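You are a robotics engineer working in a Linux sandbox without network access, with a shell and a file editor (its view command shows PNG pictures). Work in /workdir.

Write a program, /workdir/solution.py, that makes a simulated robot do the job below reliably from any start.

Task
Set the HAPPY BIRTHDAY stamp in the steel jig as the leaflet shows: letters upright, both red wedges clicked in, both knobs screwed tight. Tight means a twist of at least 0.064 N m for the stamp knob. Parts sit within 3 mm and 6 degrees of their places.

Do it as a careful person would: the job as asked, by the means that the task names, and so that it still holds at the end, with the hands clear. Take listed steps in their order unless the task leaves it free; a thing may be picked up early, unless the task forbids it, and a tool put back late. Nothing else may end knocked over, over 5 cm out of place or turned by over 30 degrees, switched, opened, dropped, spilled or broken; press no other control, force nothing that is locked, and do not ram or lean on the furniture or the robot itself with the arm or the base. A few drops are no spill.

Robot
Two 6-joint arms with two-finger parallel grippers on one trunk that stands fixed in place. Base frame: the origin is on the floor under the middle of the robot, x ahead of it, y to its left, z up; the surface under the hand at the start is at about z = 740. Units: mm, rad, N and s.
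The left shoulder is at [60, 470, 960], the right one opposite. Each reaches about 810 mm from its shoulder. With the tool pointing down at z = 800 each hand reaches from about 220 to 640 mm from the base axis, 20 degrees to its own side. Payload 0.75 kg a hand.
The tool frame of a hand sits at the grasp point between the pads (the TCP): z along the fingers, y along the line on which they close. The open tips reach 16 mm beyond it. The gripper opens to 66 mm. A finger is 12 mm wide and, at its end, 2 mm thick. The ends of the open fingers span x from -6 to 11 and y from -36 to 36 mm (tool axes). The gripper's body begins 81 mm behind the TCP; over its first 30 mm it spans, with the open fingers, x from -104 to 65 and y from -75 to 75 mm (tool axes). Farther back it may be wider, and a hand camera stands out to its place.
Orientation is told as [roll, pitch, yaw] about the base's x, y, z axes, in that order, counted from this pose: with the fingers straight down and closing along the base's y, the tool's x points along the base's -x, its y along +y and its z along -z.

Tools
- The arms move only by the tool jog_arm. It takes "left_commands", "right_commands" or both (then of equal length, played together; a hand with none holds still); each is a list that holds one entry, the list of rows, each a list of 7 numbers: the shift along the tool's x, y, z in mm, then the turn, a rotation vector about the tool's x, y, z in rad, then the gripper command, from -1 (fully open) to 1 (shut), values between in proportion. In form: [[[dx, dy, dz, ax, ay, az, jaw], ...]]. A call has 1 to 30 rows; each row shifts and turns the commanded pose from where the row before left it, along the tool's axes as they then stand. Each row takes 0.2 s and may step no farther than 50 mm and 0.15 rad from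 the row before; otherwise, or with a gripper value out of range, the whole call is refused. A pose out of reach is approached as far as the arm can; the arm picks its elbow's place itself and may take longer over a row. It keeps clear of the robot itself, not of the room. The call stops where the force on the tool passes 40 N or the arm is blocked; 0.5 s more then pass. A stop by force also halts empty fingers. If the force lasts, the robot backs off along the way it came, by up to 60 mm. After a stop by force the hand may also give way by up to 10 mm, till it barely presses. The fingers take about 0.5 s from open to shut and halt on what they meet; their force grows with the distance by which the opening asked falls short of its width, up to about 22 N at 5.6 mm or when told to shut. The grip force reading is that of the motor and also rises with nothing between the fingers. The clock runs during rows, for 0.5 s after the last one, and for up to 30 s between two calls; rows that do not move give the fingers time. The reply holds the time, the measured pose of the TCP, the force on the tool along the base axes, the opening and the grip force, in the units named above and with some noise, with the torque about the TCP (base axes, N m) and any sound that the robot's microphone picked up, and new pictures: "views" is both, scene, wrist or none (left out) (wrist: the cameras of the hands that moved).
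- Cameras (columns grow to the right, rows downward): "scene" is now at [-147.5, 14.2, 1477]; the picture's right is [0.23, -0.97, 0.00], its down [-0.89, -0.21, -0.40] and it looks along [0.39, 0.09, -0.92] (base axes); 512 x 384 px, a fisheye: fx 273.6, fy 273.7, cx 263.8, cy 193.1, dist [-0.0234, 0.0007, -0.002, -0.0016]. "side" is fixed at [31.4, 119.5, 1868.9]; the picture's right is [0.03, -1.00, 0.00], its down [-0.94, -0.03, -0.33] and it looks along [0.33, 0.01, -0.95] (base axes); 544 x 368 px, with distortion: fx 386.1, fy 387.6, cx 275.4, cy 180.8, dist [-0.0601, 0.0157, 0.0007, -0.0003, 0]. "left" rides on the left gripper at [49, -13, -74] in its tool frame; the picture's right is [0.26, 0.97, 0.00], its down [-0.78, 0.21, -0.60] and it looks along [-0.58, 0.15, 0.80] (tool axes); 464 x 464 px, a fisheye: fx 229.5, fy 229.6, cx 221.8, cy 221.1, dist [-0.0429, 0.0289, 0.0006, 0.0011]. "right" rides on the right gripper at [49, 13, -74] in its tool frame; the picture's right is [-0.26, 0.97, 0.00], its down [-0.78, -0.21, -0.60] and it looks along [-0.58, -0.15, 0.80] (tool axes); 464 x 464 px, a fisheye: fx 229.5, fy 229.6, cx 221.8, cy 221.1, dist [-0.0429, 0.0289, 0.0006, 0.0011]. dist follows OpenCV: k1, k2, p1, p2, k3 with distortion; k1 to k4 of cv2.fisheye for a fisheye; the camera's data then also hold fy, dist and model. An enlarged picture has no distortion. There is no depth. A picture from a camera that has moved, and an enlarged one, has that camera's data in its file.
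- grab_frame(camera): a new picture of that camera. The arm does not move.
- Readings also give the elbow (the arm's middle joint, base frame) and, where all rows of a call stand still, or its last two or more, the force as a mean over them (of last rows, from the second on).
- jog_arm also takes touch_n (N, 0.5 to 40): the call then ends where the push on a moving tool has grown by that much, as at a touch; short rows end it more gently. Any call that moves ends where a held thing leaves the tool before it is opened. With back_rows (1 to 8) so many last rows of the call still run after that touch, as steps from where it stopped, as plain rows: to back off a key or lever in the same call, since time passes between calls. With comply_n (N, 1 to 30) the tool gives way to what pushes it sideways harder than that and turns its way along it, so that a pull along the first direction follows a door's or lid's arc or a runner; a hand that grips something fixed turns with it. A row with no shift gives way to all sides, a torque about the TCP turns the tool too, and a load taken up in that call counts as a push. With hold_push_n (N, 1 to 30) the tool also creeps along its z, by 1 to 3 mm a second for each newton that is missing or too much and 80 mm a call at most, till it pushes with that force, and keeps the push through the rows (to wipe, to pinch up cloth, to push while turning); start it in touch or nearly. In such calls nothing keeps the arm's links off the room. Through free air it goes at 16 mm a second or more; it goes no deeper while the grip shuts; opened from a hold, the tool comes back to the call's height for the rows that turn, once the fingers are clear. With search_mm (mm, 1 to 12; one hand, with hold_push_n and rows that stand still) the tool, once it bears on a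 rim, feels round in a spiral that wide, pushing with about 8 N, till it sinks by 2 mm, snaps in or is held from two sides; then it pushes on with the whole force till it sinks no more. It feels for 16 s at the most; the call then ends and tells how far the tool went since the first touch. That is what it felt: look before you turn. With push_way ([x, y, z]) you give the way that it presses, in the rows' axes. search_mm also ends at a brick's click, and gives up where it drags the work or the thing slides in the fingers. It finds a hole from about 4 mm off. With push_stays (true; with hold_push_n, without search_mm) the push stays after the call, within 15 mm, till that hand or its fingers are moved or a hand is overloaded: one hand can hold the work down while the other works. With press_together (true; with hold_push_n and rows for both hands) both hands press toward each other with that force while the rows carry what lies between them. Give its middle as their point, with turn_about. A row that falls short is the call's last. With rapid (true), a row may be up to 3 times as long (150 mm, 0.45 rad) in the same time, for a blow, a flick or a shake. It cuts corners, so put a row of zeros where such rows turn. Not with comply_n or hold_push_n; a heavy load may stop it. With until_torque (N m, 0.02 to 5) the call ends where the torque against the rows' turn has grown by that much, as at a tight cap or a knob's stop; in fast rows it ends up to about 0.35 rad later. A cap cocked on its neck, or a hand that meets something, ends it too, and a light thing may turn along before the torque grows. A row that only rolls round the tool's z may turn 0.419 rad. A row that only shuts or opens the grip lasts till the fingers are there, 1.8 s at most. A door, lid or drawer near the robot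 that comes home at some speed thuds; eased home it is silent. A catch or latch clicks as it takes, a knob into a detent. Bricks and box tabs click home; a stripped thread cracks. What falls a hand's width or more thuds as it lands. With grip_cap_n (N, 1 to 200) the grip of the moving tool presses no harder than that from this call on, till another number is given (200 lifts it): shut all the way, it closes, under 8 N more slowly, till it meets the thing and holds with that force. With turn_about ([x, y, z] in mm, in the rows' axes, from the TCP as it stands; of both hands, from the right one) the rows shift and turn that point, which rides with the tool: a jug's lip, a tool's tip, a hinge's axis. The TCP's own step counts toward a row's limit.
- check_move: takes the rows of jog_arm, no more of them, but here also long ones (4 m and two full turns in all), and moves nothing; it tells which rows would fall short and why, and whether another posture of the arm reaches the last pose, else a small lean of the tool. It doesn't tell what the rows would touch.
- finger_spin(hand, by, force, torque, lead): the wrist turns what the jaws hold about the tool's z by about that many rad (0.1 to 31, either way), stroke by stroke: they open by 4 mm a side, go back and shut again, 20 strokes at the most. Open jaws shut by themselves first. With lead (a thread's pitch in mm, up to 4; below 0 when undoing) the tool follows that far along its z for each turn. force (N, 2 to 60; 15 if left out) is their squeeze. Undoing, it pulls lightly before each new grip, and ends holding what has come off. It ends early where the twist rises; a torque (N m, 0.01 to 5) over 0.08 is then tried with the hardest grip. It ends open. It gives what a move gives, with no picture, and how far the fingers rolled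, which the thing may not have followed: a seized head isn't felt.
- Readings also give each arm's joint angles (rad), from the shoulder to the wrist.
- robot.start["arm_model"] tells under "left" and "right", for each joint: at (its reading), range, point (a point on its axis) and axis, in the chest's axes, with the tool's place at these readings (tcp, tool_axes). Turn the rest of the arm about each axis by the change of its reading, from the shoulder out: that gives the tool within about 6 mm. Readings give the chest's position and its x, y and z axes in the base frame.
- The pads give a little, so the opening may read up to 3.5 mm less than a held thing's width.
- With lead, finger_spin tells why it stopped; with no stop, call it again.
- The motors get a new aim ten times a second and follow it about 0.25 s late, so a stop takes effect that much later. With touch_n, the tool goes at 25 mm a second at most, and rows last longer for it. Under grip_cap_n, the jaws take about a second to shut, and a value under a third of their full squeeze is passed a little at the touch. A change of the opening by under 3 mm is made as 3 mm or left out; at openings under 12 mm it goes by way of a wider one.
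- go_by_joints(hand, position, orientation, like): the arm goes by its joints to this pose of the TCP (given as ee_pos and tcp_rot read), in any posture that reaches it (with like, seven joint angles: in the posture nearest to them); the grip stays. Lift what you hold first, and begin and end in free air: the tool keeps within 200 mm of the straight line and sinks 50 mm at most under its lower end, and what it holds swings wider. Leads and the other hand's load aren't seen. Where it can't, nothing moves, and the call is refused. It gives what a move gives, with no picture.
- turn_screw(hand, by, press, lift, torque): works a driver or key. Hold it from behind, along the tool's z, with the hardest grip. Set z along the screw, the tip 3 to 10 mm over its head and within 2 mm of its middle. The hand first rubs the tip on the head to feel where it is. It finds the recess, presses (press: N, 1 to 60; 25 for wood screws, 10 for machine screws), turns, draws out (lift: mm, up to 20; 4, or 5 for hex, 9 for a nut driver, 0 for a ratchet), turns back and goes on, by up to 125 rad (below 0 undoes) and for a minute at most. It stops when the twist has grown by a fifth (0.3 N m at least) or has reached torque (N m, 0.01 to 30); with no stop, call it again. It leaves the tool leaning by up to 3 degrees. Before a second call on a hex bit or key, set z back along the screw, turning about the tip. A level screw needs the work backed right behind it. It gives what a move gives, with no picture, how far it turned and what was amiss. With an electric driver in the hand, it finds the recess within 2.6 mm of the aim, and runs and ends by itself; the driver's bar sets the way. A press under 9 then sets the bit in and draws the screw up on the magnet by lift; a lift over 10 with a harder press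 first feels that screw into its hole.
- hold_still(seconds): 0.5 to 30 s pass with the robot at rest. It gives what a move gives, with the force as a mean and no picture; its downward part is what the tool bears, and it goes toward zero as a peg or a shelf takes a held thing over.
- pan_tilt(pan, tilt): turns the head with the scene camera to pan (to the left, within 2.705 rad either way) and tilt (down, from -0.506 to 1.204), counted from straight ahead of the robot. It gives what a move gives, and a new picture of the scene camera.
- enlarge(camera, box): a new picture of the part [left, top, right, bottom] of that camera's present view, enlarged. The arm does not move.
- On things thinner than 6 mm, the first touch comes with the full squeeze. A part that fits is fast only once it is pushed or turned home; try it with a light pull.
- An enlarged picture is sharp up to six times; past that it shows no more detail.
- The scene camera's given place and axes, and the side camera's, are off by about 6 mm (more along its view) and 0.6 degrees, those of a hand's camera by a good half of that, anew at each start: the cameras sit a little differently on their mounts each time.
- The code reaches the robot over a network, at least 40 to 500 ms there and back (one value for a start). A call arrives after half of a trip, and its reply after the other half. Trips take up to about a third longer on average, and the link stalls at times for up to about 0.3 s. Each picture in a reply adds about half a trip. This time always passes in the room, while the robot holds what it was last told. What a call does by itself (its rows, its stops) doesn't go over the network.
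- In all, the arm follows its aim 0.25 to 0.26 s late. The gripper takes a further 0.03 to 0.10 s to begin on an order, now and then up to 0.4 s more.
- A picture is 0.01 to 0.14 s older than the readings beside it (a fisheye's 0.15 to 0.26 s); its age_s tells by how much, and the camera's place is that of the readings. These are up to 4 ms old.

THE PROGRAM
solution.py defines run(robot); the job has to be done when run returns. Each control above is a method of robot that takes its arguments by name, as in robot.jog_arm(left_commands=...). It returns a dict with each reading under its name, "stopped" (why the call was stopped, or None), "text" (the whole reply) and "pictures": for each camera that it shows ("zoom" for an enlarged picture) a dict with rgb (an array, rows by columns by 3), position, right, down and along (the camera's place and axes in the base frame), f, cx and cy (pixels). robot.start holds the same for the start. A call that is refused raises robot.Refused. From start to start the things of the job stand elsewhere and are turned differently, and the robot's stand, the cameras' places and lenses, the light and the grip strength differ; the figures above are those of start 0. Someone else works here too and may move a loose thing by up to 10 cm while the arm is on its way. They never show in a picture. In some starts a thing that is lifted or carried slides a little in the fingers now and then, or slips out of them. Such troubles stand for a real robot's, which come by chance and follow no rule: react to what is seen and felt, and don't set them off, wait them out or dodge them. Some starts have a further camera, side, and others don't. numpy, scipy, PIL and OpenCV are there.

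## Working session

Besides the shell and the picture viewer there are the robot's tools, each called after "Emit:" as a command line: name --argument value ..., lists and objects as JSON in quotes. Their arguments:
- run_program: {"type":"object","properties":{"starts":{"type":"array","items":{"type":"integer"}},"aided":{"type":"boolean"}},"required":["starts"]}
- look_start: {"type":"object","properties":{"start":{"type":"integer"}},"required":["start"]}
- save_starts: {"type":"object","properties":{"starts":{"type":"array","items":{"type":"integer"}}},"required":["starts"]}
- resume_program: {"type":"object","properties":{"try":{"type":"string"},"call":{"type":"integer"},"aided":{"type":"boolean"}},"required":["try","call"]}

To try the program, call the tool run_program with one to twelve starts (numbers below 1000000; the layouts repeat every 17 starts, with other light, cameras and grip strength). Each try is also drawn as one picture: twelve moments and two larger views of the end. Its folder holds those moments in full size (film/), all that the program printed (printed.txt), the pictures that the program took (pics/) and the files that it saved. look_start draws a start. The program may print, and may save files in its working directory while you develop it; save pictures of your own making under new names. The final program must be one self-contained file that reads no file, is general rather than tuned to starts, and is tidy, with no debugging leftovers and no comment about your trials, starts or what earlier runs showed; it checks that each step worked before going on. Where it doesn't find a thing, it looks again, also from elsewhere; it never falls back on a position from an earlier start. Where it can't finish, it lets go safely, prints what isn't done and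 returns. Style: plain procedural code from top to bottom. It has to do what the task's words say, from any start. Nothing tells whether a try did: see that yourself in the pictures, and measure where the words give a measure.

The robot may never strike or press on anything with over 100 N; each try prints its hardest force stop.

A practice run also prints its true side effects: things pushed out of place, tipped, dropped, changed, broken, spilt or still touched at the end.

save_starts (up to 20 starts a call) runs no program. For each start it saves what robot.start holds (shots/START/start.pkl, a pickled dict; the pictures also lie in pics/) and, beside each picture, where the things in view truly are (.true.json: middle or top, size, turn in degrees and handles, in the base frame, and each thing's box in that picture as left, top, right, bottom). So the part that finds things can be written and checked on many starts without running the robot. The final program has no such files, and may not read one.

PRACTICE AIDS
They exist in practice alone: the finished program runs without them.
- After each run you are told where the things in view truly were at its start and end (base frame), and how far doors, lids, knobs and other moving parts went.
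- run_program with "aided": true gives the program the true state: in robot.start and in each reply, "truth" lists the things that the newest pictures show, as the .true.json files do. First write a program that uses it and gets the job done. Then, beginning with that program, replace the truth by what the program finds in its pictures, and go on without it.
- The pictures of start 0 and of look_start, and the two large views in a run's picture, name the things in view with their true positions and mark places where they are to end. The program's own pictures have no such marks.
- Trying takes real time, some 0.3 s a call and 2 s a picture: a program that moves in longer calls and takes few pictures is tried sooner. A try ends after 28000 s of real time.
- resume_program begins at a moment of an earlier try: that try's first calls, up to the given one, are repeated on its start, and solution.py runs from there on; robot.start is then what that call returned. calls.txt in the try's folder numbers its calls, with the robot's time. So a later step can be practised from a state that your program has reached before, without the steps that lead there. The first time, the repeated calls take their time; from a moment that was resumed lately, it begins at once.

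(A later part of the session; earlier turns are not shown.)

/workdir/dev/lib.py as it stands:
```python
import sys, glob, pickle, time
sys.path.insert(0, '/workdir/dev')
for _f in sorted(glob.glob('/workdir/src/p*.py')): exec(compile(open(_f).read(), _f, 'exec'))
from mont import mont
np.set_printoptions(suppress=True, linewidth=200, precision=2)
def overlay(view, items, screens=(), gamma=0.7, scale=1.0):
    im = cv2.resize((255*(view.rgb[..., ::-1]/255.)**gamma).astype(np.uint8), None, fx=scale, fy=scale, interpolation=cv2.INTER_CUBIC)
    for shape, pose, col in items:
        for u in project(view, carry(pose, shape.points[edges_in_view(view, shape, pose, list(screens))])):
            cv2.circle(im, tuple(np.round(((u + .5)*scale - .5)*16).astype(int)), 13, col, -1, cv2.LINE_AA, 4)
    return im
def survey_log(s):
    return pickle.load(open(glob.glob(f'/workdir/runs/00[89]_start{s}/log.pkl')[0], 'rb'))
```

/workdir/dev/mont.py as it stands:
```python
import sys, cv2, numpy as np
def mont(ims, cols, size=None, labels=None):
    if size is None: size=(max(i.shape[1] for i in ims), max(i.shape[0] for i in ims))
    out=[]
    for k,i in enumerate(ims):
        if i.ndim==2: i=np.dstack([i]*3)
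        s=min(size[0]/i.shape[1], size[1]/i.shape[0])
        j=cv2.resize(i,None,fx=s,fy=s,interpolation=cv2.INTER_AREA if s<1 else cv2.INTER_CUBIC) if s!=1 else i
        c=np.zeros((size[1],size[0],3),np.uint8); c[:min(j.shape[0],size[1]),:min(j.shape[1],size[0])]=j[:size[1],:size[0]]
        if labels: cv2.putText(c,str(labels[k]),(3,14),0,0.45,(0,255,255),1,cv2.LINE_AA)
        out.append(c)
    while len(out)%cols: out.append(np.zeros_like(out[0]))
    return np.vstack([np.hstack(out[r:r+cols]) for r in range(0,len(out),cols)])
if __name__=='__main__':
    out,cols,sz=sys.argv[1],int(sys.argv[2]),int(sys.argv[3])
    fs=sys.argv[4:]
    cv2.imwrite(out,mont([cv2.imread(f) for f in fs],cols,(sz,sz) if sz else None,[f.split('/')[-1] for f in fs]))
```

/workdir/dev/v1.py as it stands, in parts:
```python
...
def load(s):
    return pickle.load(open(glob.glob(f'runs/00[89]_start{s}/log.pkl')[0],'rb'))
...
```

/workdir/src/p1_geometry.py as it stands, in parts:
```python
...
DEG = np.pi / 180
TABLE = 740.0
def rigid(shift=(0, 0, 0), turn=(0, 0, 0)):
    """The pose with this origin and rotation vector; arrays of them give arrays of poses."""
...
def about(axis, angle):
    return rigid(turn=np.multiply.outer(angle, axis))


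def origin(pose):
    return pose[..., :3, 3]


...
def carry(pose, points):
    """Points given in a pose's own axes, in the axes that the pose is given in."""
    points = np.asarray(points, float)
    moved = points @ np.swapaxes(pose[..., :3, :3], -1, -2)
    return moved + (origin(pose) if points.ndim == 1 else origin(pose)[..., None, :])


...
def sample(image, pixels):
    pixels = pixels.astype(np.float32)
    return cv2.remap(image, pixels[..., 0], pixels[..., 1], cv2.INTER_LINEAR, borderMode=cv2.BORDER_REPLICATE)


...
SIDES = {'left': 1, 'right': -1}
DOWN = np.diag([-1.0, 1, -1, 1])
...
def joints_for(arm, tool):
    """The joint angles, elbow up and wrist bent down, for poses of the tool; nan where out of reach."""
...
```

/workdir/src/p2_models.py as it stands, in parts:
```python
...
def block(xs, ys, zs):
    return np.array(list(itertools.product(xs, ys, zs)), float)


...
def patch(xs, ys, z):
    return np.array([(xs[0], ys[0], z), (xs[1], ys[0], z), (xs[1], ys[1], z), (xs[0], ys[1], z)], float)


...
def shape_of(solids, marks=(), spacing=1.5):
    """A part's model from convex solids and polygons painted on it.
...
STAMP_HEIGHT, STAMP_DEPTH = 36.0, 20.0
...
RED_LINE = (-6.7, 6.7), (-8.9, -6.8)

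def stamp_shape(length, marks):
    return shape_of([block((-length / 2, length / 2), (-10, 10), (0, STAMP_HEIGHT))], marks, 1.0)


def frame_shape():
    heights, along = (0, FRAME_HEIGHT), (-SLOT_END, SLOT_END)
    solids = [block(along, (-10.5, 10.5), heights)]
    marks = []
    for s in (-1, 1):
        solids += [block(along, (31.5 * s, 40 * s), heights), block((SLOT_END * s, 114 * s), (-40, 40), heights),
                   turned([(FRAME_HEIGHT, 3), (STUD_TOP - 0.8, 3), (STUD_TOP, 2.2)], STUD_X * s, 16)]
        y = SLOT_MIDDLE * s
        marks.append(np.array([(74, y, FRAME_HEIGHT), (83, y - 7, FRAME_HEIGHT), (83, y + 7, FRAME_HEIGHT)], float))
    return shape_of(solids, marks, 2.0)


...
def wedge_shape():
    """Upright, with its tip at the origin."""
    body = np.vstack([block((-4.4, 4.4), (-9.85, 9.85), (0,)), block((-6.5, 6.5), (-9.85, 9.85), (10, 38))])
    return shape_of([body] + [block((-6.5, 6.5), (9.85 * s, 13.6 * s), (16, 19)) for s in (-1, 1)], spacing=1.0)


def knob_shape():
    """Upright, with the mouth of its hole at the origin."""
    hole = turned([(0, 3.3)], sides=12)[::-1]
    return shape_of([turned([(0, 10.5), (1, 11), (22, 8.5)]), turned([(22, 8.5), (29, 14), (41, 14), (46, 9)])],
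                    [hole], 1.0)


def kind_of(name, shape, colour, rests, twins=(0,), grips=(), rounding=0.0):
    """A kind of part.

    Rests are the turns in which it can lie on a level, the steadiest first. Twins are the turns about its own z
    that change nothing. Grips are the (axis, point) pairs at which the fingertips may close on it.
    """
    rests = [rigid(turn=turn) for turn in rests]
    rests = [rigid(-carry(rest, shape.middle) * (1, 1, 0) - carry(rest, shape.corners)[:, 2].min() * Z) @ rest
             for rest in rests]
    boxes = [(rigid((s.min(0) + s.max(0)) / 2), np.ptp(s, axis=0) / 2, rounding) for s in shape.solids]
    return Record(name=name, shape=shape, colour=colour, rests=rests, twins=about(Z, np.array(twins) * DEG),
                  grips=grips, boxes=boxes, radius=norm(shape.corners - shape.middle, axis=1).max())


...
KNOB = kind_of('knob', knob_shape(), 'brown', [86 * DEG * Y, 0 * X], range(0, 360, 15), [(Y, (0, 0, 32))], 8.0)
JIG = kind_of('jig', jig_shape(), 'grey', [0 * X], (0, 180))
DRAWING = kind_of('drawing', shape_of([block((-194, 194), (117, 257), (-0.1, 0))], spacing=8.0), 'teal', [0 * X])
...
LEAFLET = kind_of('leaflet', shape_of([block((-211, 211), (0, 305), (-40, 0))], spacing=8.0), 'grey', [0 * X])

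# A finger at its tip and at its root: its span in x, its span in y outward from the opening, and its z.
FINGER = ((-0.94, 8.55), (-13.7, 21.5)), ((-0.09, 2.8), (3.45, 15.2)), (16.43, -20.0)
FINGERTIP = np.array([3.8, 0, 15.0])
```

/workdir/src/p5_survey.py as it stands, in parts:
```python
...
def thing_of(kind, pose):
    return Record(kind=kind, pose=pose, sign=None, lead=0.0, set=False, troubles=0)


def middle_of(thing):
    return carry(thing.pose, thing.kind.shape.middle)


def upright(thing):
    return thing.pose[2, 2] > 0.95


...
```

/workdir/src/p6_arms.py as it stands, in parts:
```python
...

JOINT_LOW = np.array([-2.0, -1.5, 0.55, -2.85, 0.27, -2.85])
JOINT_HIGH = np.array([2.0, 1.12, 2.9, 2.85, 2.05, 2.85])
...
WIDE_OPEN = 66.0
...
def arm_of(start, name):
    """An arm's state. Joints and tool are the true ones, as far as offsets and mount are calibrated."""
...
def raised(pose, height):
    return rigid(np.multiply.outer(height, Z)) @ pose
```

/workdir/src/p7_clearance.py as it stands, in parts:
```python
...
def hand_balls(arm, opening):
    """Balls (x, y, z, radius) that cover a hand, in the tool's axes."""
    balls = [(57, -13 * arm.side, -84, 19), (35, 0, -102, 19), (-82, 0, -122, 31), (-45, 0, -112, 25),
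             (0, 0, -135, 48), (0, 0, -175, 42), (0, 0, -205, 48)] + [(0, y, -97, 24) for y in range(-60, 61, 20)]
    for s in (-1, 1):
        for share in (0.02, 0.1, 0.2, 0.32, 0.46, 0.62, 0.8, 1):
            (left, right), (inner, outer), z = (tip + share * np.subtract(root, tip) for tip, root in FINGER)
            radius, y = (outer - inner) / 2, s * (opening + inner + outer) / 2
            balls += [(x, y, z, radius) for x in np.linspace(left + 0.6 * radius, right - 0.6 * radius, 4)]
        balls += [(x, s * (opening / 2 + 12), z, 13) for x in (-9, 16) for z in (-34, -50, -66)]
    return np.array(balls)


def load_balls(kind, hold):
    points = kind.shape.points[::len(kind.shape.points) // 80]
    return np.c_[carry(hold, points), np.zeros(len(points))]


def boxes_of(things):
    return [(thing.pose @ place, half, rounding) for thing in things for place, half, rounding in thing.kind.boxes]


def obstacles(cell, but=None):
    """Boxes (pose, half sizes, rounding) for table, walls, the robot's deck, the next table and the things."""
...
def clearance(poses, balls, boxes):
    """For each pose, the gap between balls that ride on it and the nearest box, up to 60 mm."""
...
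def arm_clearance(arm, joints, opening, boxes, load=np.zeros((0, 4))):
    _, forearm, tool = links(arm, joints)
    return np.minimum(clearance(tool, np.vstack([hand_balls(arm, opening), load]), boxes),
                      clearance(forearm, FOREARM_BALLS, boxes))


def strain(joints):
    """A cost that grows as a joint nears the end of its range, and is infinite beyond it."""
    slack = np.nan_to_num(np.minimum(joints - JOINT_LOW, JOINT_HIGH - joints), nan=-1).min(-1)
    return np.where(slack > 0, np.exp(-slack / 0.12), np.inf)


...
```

View /workdir/pics/a.png

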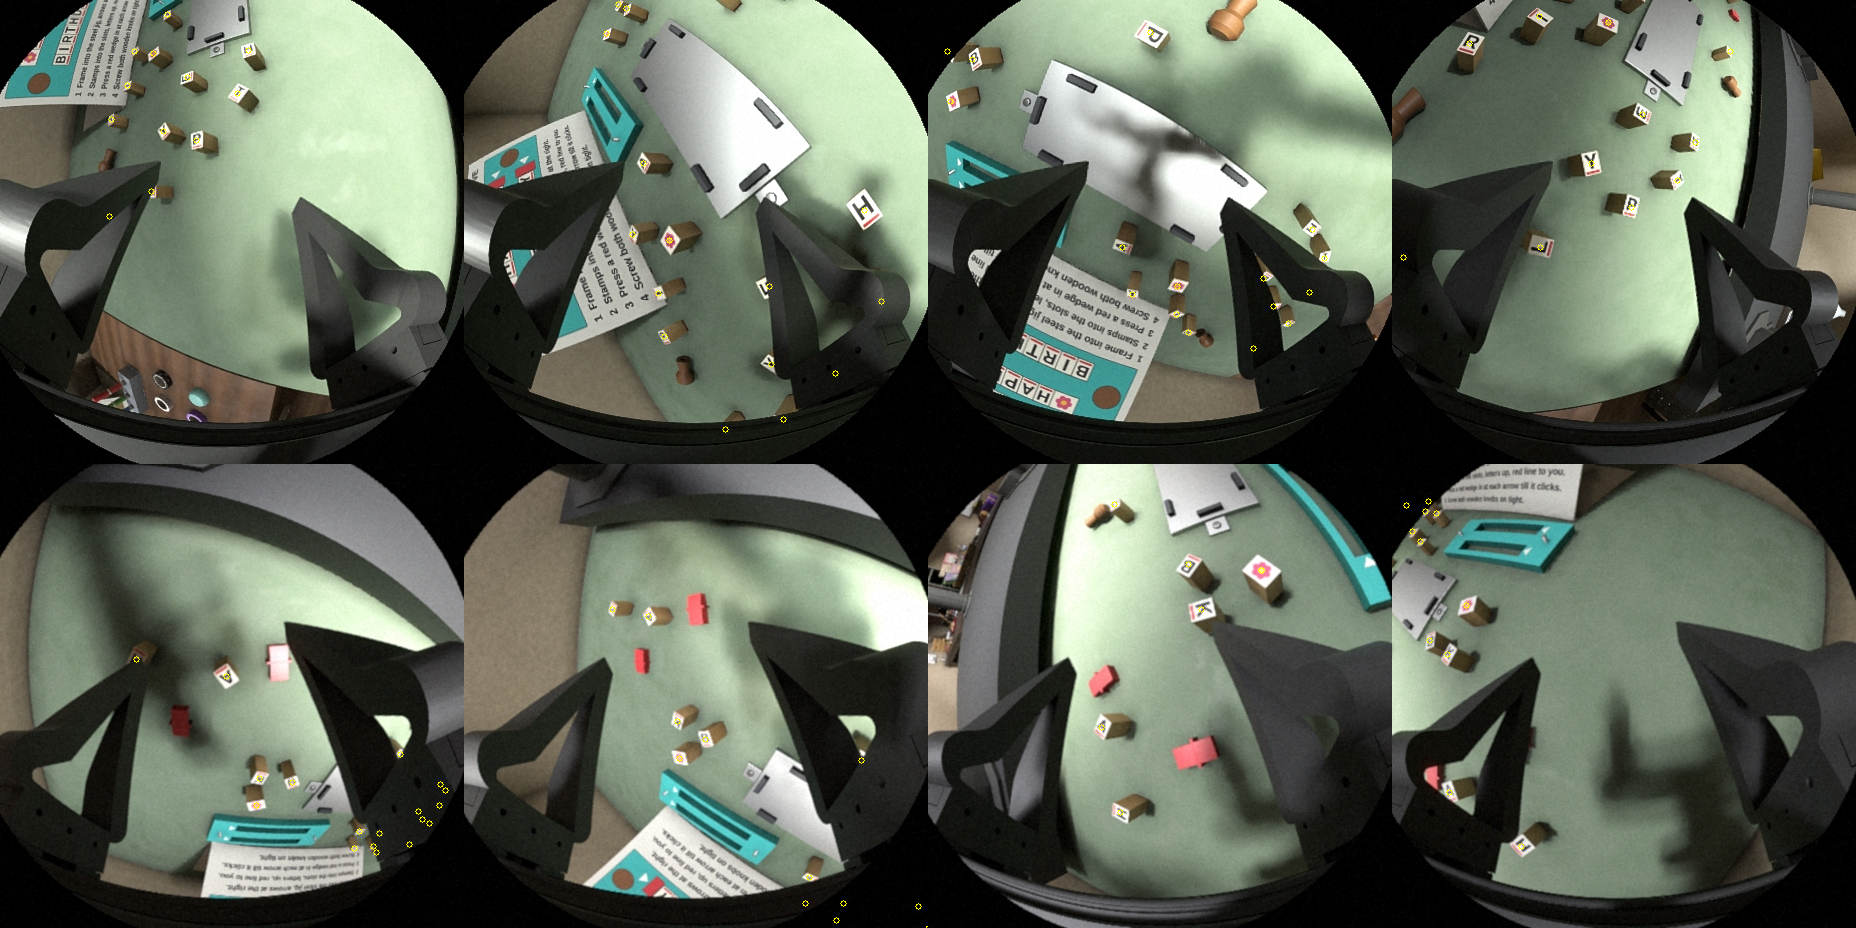

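```bash
cd /workdir && python3 - <<'E'
s=open('src/p2_models.py').read()
a=s.index("def kind_of"); b=s.index("JIG = kind_of")
s=s[:a]+'''# A finger at its tip and at its root: its span in x, its span in y outward from the opening, and its z.
FINGER = ((-0.94, 8.55), (-13.7, 21.5)), ((-0.09, 2.8), (3.45, 15.2)), (16.43, -20.0)
FINGERTIP = np.array([3.8, 0, 15.0])


def kind_of(name, shape, colour, rests, twins=(0,), grips=(), rounding=0.0):
    """A kind of part.

    Rests are the turns in which it can lie on a level, the steadiest first. Twins are the turns about its own z
    that change nothing. Grips are the (axis, point, width) at which the fingertips may close on it; they give the
    grasps, which are poses of the tool in the part's axes.
    """
    rests = [rigid(turn=turn) for turn in rests]
    rests = [rigid(-carry(rest, shape.middle) * (1, 1, 0) - carry(rest, shape.corners)[:, 2].min() * Z) @ rest
             for rest in rests]
    boxes = [(rigid((s.min(0) + s.max(0)) / 2), np.ptp(s, axis=0) / 2, rounding) for s in shape.solids]
    grasps = [(rigid(point, np.arctan2(-s * axis[0], s * axis[1]) * Z) @ DOWN @ lean @ rigid(-FINGERTIP), width)
              for axis, point, width in grips for s in (1, -1) for lean in about(Y, np.arange(0, 360, 5) * DEG)]
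    return Record(name=name, shape=shape, colour=colour, rests=rests, twins=about(Z, np.array(twins) * DEG),
                  grasps=np.array([grasp for grasp, _ in grasps]), widths=np.array([width for _, width in grasps]),
                  boxes=boxes, radius=norm(shape.corners - shape.middle, axis=1).max())


def stamp_kind(length, marks, twins):
    shape = shape_of([block((-length / 2, length / 2), (-10, 10), (0, STAMP_HEIGHT))], marks, 1.0)
    grips = [(axis, (0, 0, z), width) for z in (23, 14) for axis, width in ((Y, STAMP_DEPTH), (X, length))]
    return kind_of('stamp', shape, 'tan', [0 * X, 90 * DEG * Y, 90 * DEG * X, np.pi * X], twins, grips)


LETTER_STAMP = stamp_kind(16.0, [patch(*RED_LINE, STAMP_HEIGHT)], (0,))
FLOWER_STAMP = stamp_kind(24.0, [], (0, 180))
FRAME = kind_of('frame', frame_shape(), 'teal', [0 * X], (0,), [(Y, (x, 0, 7), 21.0) for x in (0, -15, 15)])
WEDGE = kind_of('wedge', wedge_shape(), 'red', [90 * DEG * Y], (0, 180), [(Y, (0, 0, 28), 19.7)])
KNOB = kind_of('knob', knob_shape(), 'brown', [86 * DEG * Y, 0 * X], range(0, 360, 15), [(Y, (0, 0, 35), 28.0)], 8.0)
'''+s[b:]
a=s.rindex("\n# A finger at its tip"); s=s[:a]
a=s.index("def stamp_shape"); b=s.index("def frame_shape"); s=s[:a]+s[b:]
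open('src/p2_models.py','w').write(s)
E
cat > src/p9_plan.py <<'E'


# ---------------------------------------------------------------- planning how to get a part to its place

JAW_GAP = 4.5
MOVE_COST = 2.0


def hover(tool):
    """The pose above a grasp at which the fingertips clear everything on the table."""
    return raised(tool, np.maximum(TABLE + 60 - carry(tool, FINGERTIP)[..., 2], 25))


def grasp_costs(arm, kind, poses, boxes=None):
    """The cost of each grasp of a part at each of these poses: by reach alone, or with boxes by room as well."""
    tools = poses[..., None, :, :] @ kind.grasps
    usable = (tools[..., 2, 2] < -np.cos(58 * DEG)) & (np.abs(tools[..., 2, 1]) < 0.15)
    tools, widths = tools[usable], np.broadcast_to(kind.widths, usable.shape)[usable]
    costs = np.full(usable.shape, np.inf)
    if len(tools):
        joints, above = joints_for(arm, tools), joints_for(arm, hover(tools))
        cost = strain(joints) + strain(above) + 1.5 * (1 + tools[:, 2, 2])
        cost[~(np.abs(joints - above).max(1) < 0.6)] = np.inf
        for width in np.unique(widths[np.isfinite(cost)]) if boxes else ():
            chosen = np.isfinite(cost) & (widths == width)
            gaps = np.minimum(arm_clearance(arm, joints[chosen], width + 2 * JAW_GAP, boxes),
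                              arm_clearance(arm, above[chosen], WIDE_OPEN, boxes) - 5)
            cost[chosen] += np.where(gaps > 1, 4 * np.exp(-gaps / 2.5), np.inf)
        costs[usable] = cost
    return costs


def stages_for(cell, thing):
    """Some free places on the table where a part can be put down to be gripped anew."""
    (_, right), (back, left) = cell.bounds
    taken = np.ones((500, 800), np.uint8)
    taken[110:int(back / 2), int(right / 2) + 400:int(left / 2) + 400] = 0
    for pose, half, _ in boxes_of([other for other in cell.things if other is not thing]):
        corners = carry(pose, block(*zip(-half, half)))[:, 1::-1] / 2 + (400, 0)
        cv2.fillConvexPoly(taken, cv2.convexHull(np.rint(corners).astype(np.int32)), 1)
    room = 2 * ndimage.distance_transform_edt(1 - taken).astype(np.float32)
    random = np.random.default_rng(thing.troubles)
    places = rigid(random.uniform((240, -560, TABLE), (600, 420, TABLE), (20000, 3)),
                   np.multiply.outer(random.uniform(0, 2 * np.pi, 20000), Z))
    poses = places @ np.array(thing.kind.rests[:3])[random.integers(0, len(thing.kind.rests[:3]), 20000)]
    gaps = sample(room, carry(poses, load_balls(thing.kind, np.eye(4))[:, :3])[..., 1::-1] / 2 + (400, 0)).min(1)
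    costs = (np.where(gaps > 8, 2 * np.exp(-gaps / 20), np.inf) + norm(origin(places)[:, :2] - (320, -60), axis=1) / 500
             + 0.5 * (poses[:, 2, 2] < 0.9) * (thing.kind is not WEDGE))
    order = np.argsort(costs + random.uniform(0, 5, 20000))[:3000 // max(len(thing.kind.twins), 8)]
    order = order[np.isfinite(costs[order])]
    return poses[order], costs[order]


def cheapest_chain(costs, tolls, most):
    """The cheapest way from the first state to the last in at most so many moves, and its cost.

    Costs are by state and by hold (an arm with a grasp); a move needs one hold at both of its ends.
    The way is a list of (state, hold, next state).
    """
    reached = np.where(np.arange(len(costs)) == 0, 0, np.inf)
    layers, best = [], (np.inf, [])
    for _ in range(most):
        picks = reached[:, None] + costs
        places = picks.min(0) + costs
        layers.append((picks.argmin(0), places.argmin(1)))
        reached = places.min(1) + tolls + MOVE_COST
        if reached[-1] < best[0]:
            chain, state = [], len(costs) - 1
            for sources, holds in layers[::-1]:
                chain.insert(0, (sources[holds[state]], holds[state], state))
                state = chain[0][0]
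            best = (reached[-1], chain)
        reached[[0, -1]] = np.inf
    return best


def plan_move(cell, thing, goal, extra):
    """The first move of the best way to get a part to its goal, or None if there is no way.

    Extra is a further cost at the goal for each arm and grasp. The move holds the arm, the grasp's number, the
    part's pose as that grasp takes it, the pose to put it in, whether that is the goal, and the whole way's cost.
    """
    kind, others = thing.kind, obstacles(cell, thing)
    own = np.array([clearance(grasp[None], hand_balls(cell.arms[1], width + 2 * JAW_GAP), kind.boxes)[0] > 2
                    for grasp, width in zip(kind.grasps, kind.widths)])

    def costs_at(poses, boxes=None):
        """Costs by pose, twin and hold."""
        return np.concatenate([np.where(own, grasp_costs(arm, kind, poses[:, None] @ kind.twins, boxes), np.inf)
                               for arm in cell.arms], 2)

    poses, tolls = np.array([thing.pose, goal]), np.zeros(2)
    costs = costs_at(poses, others)
    costs[1] += extra.ravel()
    total, chain = cheapest_chain(costs.min(1), tolls, 1)
    if total > 2 * MOVE_COST + 1.5 and np.isfinite(costs).any((1, 2)).all():
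        stages, fees = stages_for(cell, thing)
        poses, tolls = np.insert(poses, 1, stages, 0), np.insert(tolls, 1, fees)
        costs = np.insert(costs, 1, costs_at(stages), 0)
        least, checked = costs.min(1), {0, len(poses) - 1}
        while True:
            total, chain = cheapest_chain(least, tolls, 4)
            doubtful = [state for state, _, _ in chain if state not in checked]
            if not doubtful:
                break
            costs[doubtful] = costs_at(poses[doubtful], others)
            least[doubtful] = costs[doubtful].min(1)
            checked.update(doubtful)
    if not chain:
        return None
    _, hold, state = chain[0]
    source, target = (poses[k] @ kind.twins[costs[k, :, hold].argmin()] for k in (0, state))
    return Record(arm=cell.arms[hold // len(kind.grasps)], number=hold % len(kind.grasps), source=source,
                  target=target, last=len(chain) == 1, cost=total)
E
cat > dev/t_plan.py <<'E'
exec(open('dev/lib.py').read())
LAY=pickle.load(open('dev/layouts.pkl','rb')); S=pickle.load(open('shots/0/start.pkl','rb'))
K={'frame':FRAME,'jig':JIG,'wedge':WEDGE,'knob':KNOB,'leaflet':LEAFLET}
def slot_extra(kind,lo,hi,best):
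    g=kind.grasps; lean=np.arctan2(-g[:,0,2],-g[:,2,2])/DEG
    ok=(np.abs(g[:,1,1])>.9)&(lean>=lo)&(lean<=hi)&(carry(g,FINGERTIP)[:,2]>20)&((g[:,0,0]>0)|(kind is WEDGE))
    return np.array([np.full(len(g),np.inf),np.where(ok,((lean-best)/25)**2,np.inf)])
for s,(b,L) in LAY.items():
    if len(sys.argv)>1 and str(s) not in sys.argv[1:]: continue
    things=[]
    for n,sg,p in L:
        if n=='stamp' and sg is None: sg='*'
        t=thing_of(K.get(n) or (FLOWER_STAMP if sg=='*' else LETTER_STAMP),p); t.sign=sg; things.append(t)
    cell=Record(arms=[arm_of(S,n) for n in SIDES],things=things,bounds=b)
    jig=[t for t in things if t.kind is JIG][0]; F=jig.pose@rigid(8*Z)
    jobs=[('frame',None,F)]+[('stamp',c,F@rigid((54,y,0))) for row,y in (('*HAPPY*',21),('BIRTHDAY',-21)) for c in row]+[('wedge',None,F@rigid((64,y,0))) for y in(21,-21)]+[('knob',None,F@rigid((x,0,20))) for x in(-96,96)]
    out=[]; t0=time.time(); placed={21:-71.5,-21:-71.5}
    for n,sg,goal in jobs:
        c=[t for t in things if t.kind.name==n and t.sign==sg and not t.set]; kind=c[0].kind
        extra=slot_extra(kind,10,45,22) if n=='stamp' else slot_extra(kind,20,60,45) if n=='wedge' else np.zeros((2,len(kind.grasps)))
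        if n=='stamp': goal=goal@rigid((-4*(sg=='*'),0,0))
        ms=[(plan_move(cell,t,goal,extra),t) for t in c]; m,t=min(ms,key=lambda m:m[0].cost if m[0] else 99)
        d=''
        if m is None: d='FAIL%s'%origin(t.pose)[:2].round()
        else:
            cost=m.cost
            for k in range(5):
                tl=m.source@kind.grasps[m.number]; d+=m.arm.name[0].upper()+'%.0f'%(np.arccos(-tl[2,2])/DEG)
                if m.last: break
                t.pose=m.target; m=plan_move(cell,t,goal,extra)
            if cost>7: d+='(%.0f)'%cost
        t.pose=goal; t.set=True
        if n=='stamp':
            y=int(round((inv(F)@goal)[1,3])); w=24 if sg=='*' else 16; t.pose=F@rigid((placed[y]+w/2,y,0)); placed[y]+=w
        out.append((sg or n[0])+':'+d)
    print(s,'%.0fs'%(time.time()-t0),' '.join(out),flush=True)
E
python3 dev/t_plan.py
```

```text
17 27s f:R15 *:R15 H:R15 A:R15 P:R15 P:L5R15 Y:L5R15 *:L25R15 B:R15 I:L30R15 R:L35R10 T:L5R15 H:L5R15 D:L20R15 A:R35 Y:L45R15(8) w:R40 w:R0R45(9) k:R31 k:FAIL[676. 230.]
18 16s f:R20 *:R10 H:L10R15 A:L15R15 P:R25 P:L25R15(7) Y:L20R15 *:R35 B:R20 I:L10R10 R:L10R10 T:L10R10 H:L10R10 D:L10R15 A:R25R10 Y:L20R10 w:R45 w:R45 k:L41 k:L31
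19 22s f:R5 *:R10 H:R10 A:R15 P:L10R15 P:L15R15 Y:L25R15 *:L10R15 B:R10 I:L25R10 R:L10R10 T:L10R10 H:R20R10 D:L30R10 A:R10 Y:R25R10(8) w:R5R45(10) w:FAIL[ 610. -187.] k:L31 k:FAIL[559. -41.]
20 26s f:R5 *:R20 H:R15 A:R20R15 P:L20R15 P:L40R15(8) Y:L15R15 *:L25R15 B:R10 I:L5R10 R:L10R10 T:L10R10 H:R10 D:R10 A:L30R10 Y:L15R10 w:R45 w:R40(7) k:L46 k:L6R36
21 13s f:R0 *:R10 H:R15 A:R10 P:R15 P:L10R10 Y:R15 *:R15 B:R0R10 I:R20R10 R:L10R10 T:L30R10 H:L10R10 D:L10R10 A:R10 Y:L10R10 w:R45 w:R45 k:L46 k:FAIL[ 643. -139.]
22 33s f:R5 *:R15 H:L20R15 A:R15 P:L5R15 P:L10R15 Y:L25R15 *:L5R15 B:R15 I:R15 R:L25R10 T:L15R10 H:L40R10 D:L10R15 A:R15R10 Y:FAIL[629. -44.] w:R45 w:R0R45(9) k:L31 k:R24R36
23 16s f:R0 *:R10 H:R15R15 A:L5R15 P:L15R15 P:L15R10 Y:L0R15 *:R10 B:R10 I:L5R15 R:L5R15 T:L15R15 H:L35R10 D:L5R15 A:R10R15 Y:FAIL[609. -27.] w:R45 w:R45 k:L31 k:L31
24 12s f:R15 *:R20 H:R15 A:R15 P:R15 P:L15R20 Y:L10R20 *:L5R20 B:R15 I:L5R15 R:L5R15 T:R15 H:FAIL[576.  16.] D:FAIL[641. -23.] A:FAIL[650. -86.] Y:L25R15 w:R45 w:R45 k:L31 k:FAIL[670. 377.]
25 27s f:R30R0(10) *:R15 H:R5R10 A:R10 P:L10R15 P:L25R10 Y:R25 *:R25 B:FAIL[565.   4.] I:R10 R:L30R10 T:L10R10 H:R35R10 D:L15R10 A:R20R10 Y:L10R10 w:R5R45(10) w:FAIL[ 232. -456.] k:L31 k:R31
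26 12s f:R15 *:R15 H:R15 A:R20 P:R20 P:L5R20 Y:L10R15 *:FAIL[653.  30.] B:FAIL[590.  32.] I:L10R15 R:L10R15 T:L10R15 H:L20R15 D:FAIL[759. 275.] A:R45R15(8) Y:L10R15 w:R40 w:FAIL[655. -26.] k:L1L31 k:FAIL[571. -60.]
27 30s f:R5 *:L5R15 H:R10 A:R15 P:L20R15 P:L30R15 Y:R15 *:L25R15 B:R10R10 I:L25R10 R:L10R10 T:L15R10 H:R30R10 D:L10R10 A:R5R15 Y:L10R10 w:R45 w:R0R45(9) k:R34L31(9) k:FAIL[679. 230.]
28 39s f:R15R5(10) *:R25R15 H:R10 A:R15 P:R5R15 P:L20R15 Y:L20R15 *:FAIL[604. -53.] B:R10 I:R10 R:L0R15 T:L10R10 H:L45R15(7) D:FAIL[623. -10.] A:R30R10 Y:FAIL[569.  -3.] w:R45 w:R0R45(10) k:L41 k:L31R5
29 23s f:R5 *:L10R15 H:R20R15 A:R15 P:L10R15 P:L10R15 Y:L20R15 *:FAIL[602.  10.] B:R10 I:L25R10 R:L10R10 T:L15R10 H:L25R10 D:L10R10 A:R30 Y:L35R10(7) w:R0R45(9) w:FAIL[ 672. -279.] k:L31 k:L31
30 19s f:R5 *:L5R15 H:R15 A:R15 P:L5R15 P:L5R15 Y:L10R15 *:L35R15(7) B:R10 I:L15R15 R:L5R15 T:L15R10 H:L5R15 D:L10R10 A:R10 Y:L25R10 w:R45 w:FAIL[577. -47.] k:L41 k:L9R31
31 41s f:R10 *:R15 H:R10 A:R10 P:L0R15 P:L25R15 Y:L0R15 *:L15R15 B:R10 I:L10R10 R:L10R10 T:L30R10 H:L20R10 D:L20R10 A:L30R10 Y:L10R10 w:R35(8) w:R0R45(9) k:L46 k:L14R31
32 18s f:R5 *:R15 H:R15 A:R15 P:L10R15 P:L10R15 Y:L10R15 *:FAIL[615.  38.] B:L25R10(8) I:L10R10 R:L5R15 T:R30R10 H:L10R15 D:L10R10 A:R40R10(7) Y:L10R10 w:R45 w:FAIL[ 488. -187.] k:L19R31(7) k:FAIL[548. -63.]
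33 26s f:R25 *:R40 H:R20 A:R15 P:L10R15 P:L25R15 Y:L10R15 *:L35R15 B:R10 I:R45R10(10) R:L40R15 T:L15R10 H:L15R10 D:L40R15(7) A:R0R15 Y:R25R10 w:R45 w:R40(7) k:L41 k:L31R5
```

```bash
cd /workdir && python3 - <<'E'
s=open('src/p9_plan.py').read()
a=s.index("def grasp_costs"); b=s.index("def stages_for")
s=s[:a]+'''def grasp_costs(arm, kind, poses, boxes, gap):
    """The cost of each grasp of a part at each of these poses: by reach alone, or with boxes by room as well."""
    tools = poses[..., None, :, :] @ kind.grasps
    usable = (tools[..., 2, 2] < -np.cos(58 * DEG)) & (np.abs(tools[..., 2, 1]) < 0.52)
    tools, widths = tools[usable], np.broadcast_to(kind.widths, usable.shape)[usable]
    costs = np.full(usable.shape, np.inf)
    if len(tools):
        joints, above = joints_for(arm, tools), joints_for(arm, hover(tools))
        cost = strain(joints) + strain(above) + 1.5 * (1 + tools[:, 2, 2]) + 4 * np.abs(tools[:, 2, 1])
        cost[~(np.abs(joints - above).max(1) < 0.6)] = np.inf
        for width in np.unique(widths[np.isfinite(cost)]) if boxes else ():
            chosen = np.isfinite(cost) & (widths == width)
            gaps = np.minimum(arm_clearance(arm, joints[chosen], width + 2 * gap, boxes),
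                              arm_clearance(arm, above[chosen], WIDE_OPEN, boxes) - 5)
            cost[chosen] += np.where(gaps > 1, 4 * np.exp(-gaps / 2.5), np.inf)
        costs[usable] = cost
    return costs


def hold_costs(cell, kind, poses, boxes=None, gap=JAW_GAP):
    """Costs by pose, twin and hold, a hold being an arm with a grasp."""
    return np.concatenate([grasp_costs(arm, kind, poses[:, None] @ kind.twins, boxes, gap) for arm in cell.arms], 2)


def pick_costs(cell, thing, boxes):
    """The ways to take a part up: costs by skew, twin and hold, and for each skew the part's pose and the jaws' gap.

    The jaws may close somewhat askew on a part that is hard to reach, which turns it square to them.
    """
    skews = np.array([0] if thing.kind is FRAME else [0, -10, 10, -20, 20, -28, 28]) * DEG
    point = carry(thing.pose, carry(thing.kind.grasps[0], FINGERTIP))
    poses, gaps = rigid(point, np.multiply.outer(skews, Z)) @ rigid(-point) @ thing.pose, JAW_GAP + 12 * np.abs(skews)
    costs = [hold_costs(cell, thing.kind, pose[None], boxes, gap)[0] + 9 * abs(skew)
             for skew, pose, gap in zip(skews, poses, gaps)]
    return np.array(costs), poses, gaps


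'''+s[b:]
a=s.index("def plan_move")
s=s[:a]+'''def plan_move(cell, thing, goal, extra):
    """The first move of the best way to get a part to its goal, or None if there is no way.

    Extra is a further cost at the goal for each arm and grasp. The move holds the arm, the grasp, the part's width
    there and the jaws' gap, the tool's pose for it in the part's axes, the pose to put the part in, whether that is
    the goal, and the whole way's cost.
    """
    kind, others = thing.kind, obstacles(cell, thing)
    room = [clearance(grasp[None], hand_balls(cell.arms[1], width + 2 * JAW_GAP), kind.boxes)[0]
            for grasp, width in zip(kind.grasps, kind.widths)]
    picks, sources, gaps = pick_costs(cell, thing, others)
    first = np.where(np.tile(room, 2) > 2, 0, np.inf)
    poses, tolls = goal[None], np.zeros(2)
    costs = hold_costs(cell, kind, poses, others) + extra.ravel()
    least = np.vstack([picks.min((0, 1)), costs.min(1)]) + first
    total, chain = cheapest_chain(least, tolls, 1)
    if total > 2 * MOVE_COST + 1.5 and np.isfinite(least).any(1).all():
        stages, fees = stages_for(cell, thing)
        poses, tolls = np.vstack([stages, poses]), np.insert(tolls, 1, fees)
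        costs = np.vstack([hold_costs(cell, kind, stages), costs])
        least, checked = np.vstack([least[0], costs.min(1) + first]), {len(stages)}
        while True:
            total, chain = cheapest_chain(least, tolls, 4)
            doubtful = [state - 1 for _, _, state in chain if state - 1 not in checked]
            if not doubtful:
                break
            costs[doubtful] = hold_costs(cell, kind, poses[doubtful], others)
            least[1:][doubtful] = costs[doubtful].min(1) + first
            checked.update(doubtful)
    if not chain:
        return None
    _, hold, state = chain[0]
    side, number = divmod(hold, len(kind.grasps))
    skew, twin = divmod(picks[..., hold].argmin(), len(kind.twins))
    return Record(arm=cell.arms[side], grasp=kind.grasps[number], width=kind.widths[number], gap=gaps[skew],
                  approach=inv(thing.pose) @ sources[skew] @ kind.twins[twin] @ kind.grasps[number],
                  twin=kind.twins[twin], target=poses[state - 1] @ kind.twins[costs[state - 1, :, hold].argmin()],
                  last=len(chain) == 1, cost=total)
'''
s=s.replace("Costs are by state and by hold (an arm with a grasp); a move","Costs are by state and by hold; a move")
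open('src/p9_plan.py','w').write(s)
s=open('src/p6_arms.py').read().replace("-1.5, 0.55,","-1.5, 0.47,"); open('src/p6_arms.py','w').write(s)
s=open('src/p7_clearance.py').read().replace("(57, -13 * arm.side, -84, 19), (35, 0, -102, 19)","(55, -14 * arm.side, -83, 16), (35, 0, -102, 19)"); open('src/p7_clearance.py','w').write(s)
s=open('src/p2_models.py').read().replace("for z in (23, 14)","for z in (23, 14, 30)"); open('src/p2_models.py','w').write(s)
s=open('dev/t_plan.py').read()
s=s.replace("tl=m.source@kind.grasps[m.number]; d+=m.arm.name[0].upper()+'%.0f'%(np.arccos(-tl[2,2])/DEG)","tl=t.pose@m.approach; d+=m.arm.name[0].upper()+'%.0f'%(np.arccos(-tl[2,2])/DEG)+('~%.0f'%((m.gap-4.5)/12/DEG) if m.gap>4.6 else '')").replace("slot_extra(kind,10,45,22)","slot_extra(kind,14,45,24)").replace("(carry(g,FINGERTIP)[:,2]>20)","(abs(carry(g,FINGERTIP)[:,2]-(28 if kind is WEDGE else 23))<1)")
s=s.replace("out.append((sg or n[0])+':'+d)","out.append((sg or n[0])+':'+d) if ('(' in d or 'FAIL' in d or '~' in d or n!='stamp') else 0")
open('dev/t_plan.py','w').write(s)
E
(python3 dev/t_plan.py 17 18 19 20 21 22 23 24 > /tmp/o1 2>&1 &  python3 dev/t_plan.py 25 26 27 28 29 30 31 32 33 > /tmp/o2 2>&1; wait); cat /tmp/o1 /tmp/o2
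```

```text
17 53s f:R15 Y:L45R15(8) w:R40 w:R45~10(8) k:R31 k:L30R36(11)
18 42s f:R20 w:R45 w:R45 k:L41 k:L31
19 51s f:R5 Y:L25R15(7) w:R5R45(10) w:FAIL[ 610. -187.] k:L31 k:R37R36(10)
20 58s f:R5 P:L40R15(8) w:R45 w:R40(7) k:L46 k:L6R36
21 43s f:R0 w:R45 w:R45 k:L46 k:R34~20(9)
22 70s f:R5 Y:R50~20R15(11) w:R45 w:R0R45(9) k:L31 k:R24R36
23 44s f:R0 Y:R45~20R15(11) w:R45 w:R45 k:L31 k:L31
24 39s f:R15 H:L35R15(8) D:FAIL[641. -23.] A:R40~10R15(9) w:R45 w:R45 k:L31 k:L16R31(9)
25 54s f:R30R0(10) B:L45~10R15(9) w:R5R45(10) w:FAIL[ 232. -456.] k:L31 k:R34
26 38s f:R15 *:FAIL[653.  30.] B:L45~10R15(9) D:L50R15(8) A:R45R15(8) w:R40 w:FAIL[655. -26.] k:L1L31 k:FAIL[571. -60.]
27 68s f:R5 w:R45 w:R45~10(7) k:R34L31(8) k:L42R31(10)
28 77s f:R15R5(10) *:R40~10R15(9) H:L45R15(7) D:FAIL[623. -10.] Y:R35R15(9) w:R45 w:R0R45(10) k:L41 k:L31R5
29 53s f:R5 *:L45~28R15(12) Y:L35R15(7) w:R0R45(9) w:FAIL[ 672. -279.] k:L31 k:L31
30 64s f:R5 *:L35R15(7) w:R45 w:L45~28R45(19) k:L41 k:L9R31
31 73s f:R10 w:R45~10(8) w:R0R45(9) k:L46 k:L14R31
32 53s f:R5 *:L45~20R15(11) A:R45R15(7) w:R45 w:FAIL[ 488. -187.] k:L19R31(7) k:R15~28R36(13)
33 51s f:R25 I:R40R15(8) D:L40R15(7) w:R45 w:R40(7) k:L41 k:L31R10
```

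```bash
cd /workdir && cat > dev/lay.py <<'E'
exec(open('dev/lib.py').read())
LAY=pickle.load(open('dev/layouts.pkl','rb')); S=pickle.load(open('shots/0/start.pkl','rb'))
K={'frame':FRAME,'jig':JIG,'wedge':WEDGE,'knob':KNOB,'leaflet':LEAFLET}
def cell_of(s):
    b,L=LAY[s]; things=[]
    for n,sg,p in L:
        if n=='stamp' and sg is None: sg='*'
        t=thing_of(K.get(n) or (FLOWER_STAMP if sg=='*' else LETTER_STAMP),p); t.sign=sg; things.append(t)
    return Record(arms=[arm_of(S,n) for n in SIDES],things=things,bounds=b)
E
cat > dev/t_block.py <<'E'
exec(open('dev/lay.py').read())
for s,x,y in [(19,610,-187),(24,641,-23),(25,232,-456),(26,653,30),(26,655,-26),(26,571,-60),(28,623,-10),(29,672,-279),(32,488,-187),(30,577,-47)]:
    cell=cell_of(s); t=min([t for t in cell.things if t.kind.name not in('jig','leaflet')],key=lambda t:norm(origin(t.pose)[:2]-(x,y))); allt=cell.things
    def best(things):
        cell.things=things; c=pick_costs(cell,t,obstacles(cell,t))[0]; k=np.unravel_index(c.argmin(),c.shape)
        g=t.pose@t.kind.twins[k[1]]@t.kind.grasps[k[2]%len(t.kind.grasps)]
        return '%.1f(%s%.0f s%d)'%(c.min(),'LR'[k[2]//len(t.kind.grasps)],np.arccos(-g[2,2])/DEG,k[0]) if np.isfinite(c.min()) else 'inf'
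    fixed=[u for u in allt if u.kind.name in('jig','leaflet') or u.sign in list('KLE')]
    print(s,t.kind.name,t.sign,middle_of(t)[:2].round(),'axis %.0f'%(np.arctan2(*(t.pose[1::-1,2] if not upright(t) else t.pose[1::-1,0]))/DEG),'| start',best(allt),'| fixed only',best(fixed),'| nothing',best([]),[(u.sign or u.kind.name,(middle_of(u)-middle_of(t))[:2].round().tolist()) for u in allt if u is not t and norm((middle_of(u)-middle_of(t))[:2])<110])
E
python3 dev/t_block.py
```

```text
19 wedge None [ 602. -170.] axis 114 | start 7.1(R25 s5) | fixed only 7.1(R25 s5) | nothing 7.1(R25 s5) [('wedge', [3.0, -103.0]), ('H', [-51.0, 71.0]), ('A', [-88.0, -36.0])]
24 stamp D [641. -23.] axis 129 | start inf | fixed only inf | nothing inf [('H', [-65.0, 39.0]), ('A', [9.0, -63.0])]
25 wedge None [ 224. -439.] axis 115 | start 5.2(R35 s4) | fixed only 5.2(R35 s4) | nothing 5.2(R35 s4) []
26 stamp * [653.  30.] axis -111 | start inf | fixed only inf | nothing inf [('wedge', [-17.0, -59.0]), ('knob', [-83.0, -67.0]), ('B', [-63.0, 2.0])]
26 wedge None [636. -29.] axis -171 | start inf | fixed only inf | nothing inf [('wedge', [-0.0, -108.0]), ('knob', [-66.0, -8.0]), ('*', [17.0, 59.0]), ('B', [-46.0, 61.0])]
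26 knob None [570. -37.] axis 92 | start 6.5(R39 s3) | fixed only 6.5(R39 s3) | nothing 3.0(R37 s0) [('wedge', [66.0, 8.0]), ('*', [83.0, 67.0]), ('B', [20.0, 69.0]), ('jig', [-68.0, 4.0])]
28 stamp D [623. -10.] axis -142 | start 6.3(R50 s2) | fixed only 3.6(R50 s2) | nothing 3.6(R50 s1) [('*', [-19.0, -42.0]), ('Y', [-54.0, 7.0])]
29 wedge None [ 688. -289.] axis -31 | start 4.7(R35 s2) | fixed only 4.7(R35 s2) | nothing 4.7(R35 s2) []
32 wedge None [ 504. -177.] axis 32 | start inf | fixed only inf | nothing 1.0(R5 s0) [('H', [-31.0, -77.0])]
30 wedge None [574. -28.] axis 97 | start 7.9(R40 s5) | fixed only 7.9(R40 s5) | nothing 7.9(R40 s5) [('*', [-22.0, 66.0])]
```

```bash
cd /workdir && cat > dev/t_b2.py <<'E'
exec(open('dev/lay.py').read())
for s,x,y in [(24,641,-23),(26,653,30)]:
    cell=cell_of(s); t=min([t for t in cell.things if t.kind.name not in('jig','leaflet')],key=lambda t:norm(origin(t.pose)[:2]-(x,y)))
    print(cell.bounds, origin(t.pose))
    for arm in cell.arms:
        tools=t.pose@t.kind.grasps; J=joints_for(arm,tools); ok=np.isfinite(J).all(1)&(tools[:,2,2]<-.5)
        cell.things=[]
        for k in np.flatnonzero(ok)[:8]: print(arm.name,k,'%.0f'%(np.arccos(-tools[k,2,2])/DEG),J[k],joints_for(arm,hover(tools[k])),arm_clearance(arm,J[k][None],29,obstacles(cell)))
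E
python3 dev/t_b2.py
```

```text
(array([ 222., -642.]), array([974., 578.])) [641.18 -22.79 739.98]
left 10 50 [-0.65  1.36  0.44 -0.36  0.51 -2.68] [-0.65  1.27  0.5  -0.34  0.54 -2.7 ] [14.22]
left 11 55 [-0.65  1.3   0.62 -0.61  0.34 -2.43] [-0.65  1.21  0.67 -0.55  0.37 -2.48] [0.18]
left 133 55 [-0.65  1.31  0.56 -0.54  0.37  0.65] [-0.65  1.22  0.61 -0.5   0.4   0.6 ] [17.69]
left 134 50 [-0.66  1.44  0.25 -0.3   0.61  0.4 ] [-0.66  1.32  0.38 -0.3   0.61  0.4 ] [17.86]
left 298 50 [-0.65  1.39  0.41 -0.36  0.51 -2.68] [-0.65  1.27  0.5  -0.34  0.54 -2.7 ] [5.22]
left 299 55 [-0.65  1.32  0.6  -0.61  0.33 -2.42] [-0.65  1.21  0.67 -0.55  0.37 -2.48] [-8.82]
left 421 55 [-0.65  1.34  0.54 -0.55  0.37  0.65] [-0.65  1.22  0.61 -0.5   0.4   0.6 ] [8.69]
left 586 50 [-0.65  1.34  0.45 -0.36  0.52 -2.68] [-0.65  1.27  0.5  -0.34  0.54 -2.7 ] [21.22]
right 205 55 [ 0.65  1.13  0.94  0.32  0.11 -0.34] [ 0.65  1.05  0.97  0.22  0.16 -0.24] [17.69]
right 206 50 [ 0.65  1.15  0.85  0.12  0.27 -0.14] [ 0.65  1.07  0.87  0.1   0.33 -0.12] [17.86]
right 207 45 [ 0.65  1.19  0.71  0.07  0.45 -0.09] [ 0.65  1.12  0.73  0.06  0.51 -0.08] [18.05]
right 208 40 [ 0.65  1.28  0.5   0.04  0.67 -0.06] [ 0.65  1.21  0.51  0.04  0.72 -0.06] [18.27]
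right 224 40 [0.65 1.23 0.6  0.05 0.61 3.07] [0.65 1.16 0.62 0.04 0.66 3.08] [18.28]
right 225 45 [0.65 1.17 0.77 0.07 0.41 3.04] [0.65 1.1  0.79 0.07 0.47 3.05] [18.06]
right 226 50 [0.65 1.14 0.89 0.14 0.24 2.98] [0.65 1.06 0.92 0.11 0.29 3.01] [14.28]
right 227 55 [0.65 1.13 0.97 0.42 0.09 2.7 ] [0.65 1.05 1.01 0.27 0.13 2.85] [0.24]
(array([ 222., -642.]), array([974., 578.])) [653.13  29.85 739.96]
left 152 40 [-0.7   1.38  0.31  0.3   0.81  2.67] [-0.7   1.29  0.36  0.29  0.84  2.69] [18.26]
left 153 45 [-0.71  1.25  0.61  0.45  0.57  2.51] [-0.71  1.17  0.64  0.42  0.62  2.54] [18.04]
left 154 50 [-0.72  1.21  0.75  0.68  0.43  2.28] [-0.72  1.13  0.78  0.62  0.47  2.34] [14.23]
left 155 55 [-0.72  1.19  0.85  1.03  0.34  1.93] [-0.72  1.1   0.88  0.93  0.36  2.03] [0.19]
left 277 55 [-0.72  1.19  0.81  0.96  0.35 -1.14] [-0.72  1.11  0.85  0.87  0.38 -1.04] [17.66]
left 278 50 [-0.71  1.22  0.7   0.63  0.46 -0.81] [-0.71  1.14  0.73  0.58  0.5  -0.75] [17.83]
left 279 45 [-0.71  1.28  0.53  0.42  0.62 -0.59] [-0.71  1.21  0.55  0.39  0.66 -0.56] [18.03]
left 440 40 [-0.7   1.41  0.26  0.29  0.82  2.68] [-0.7   1.29  0.36  0.29  0.84  2.69] [9.26]
```

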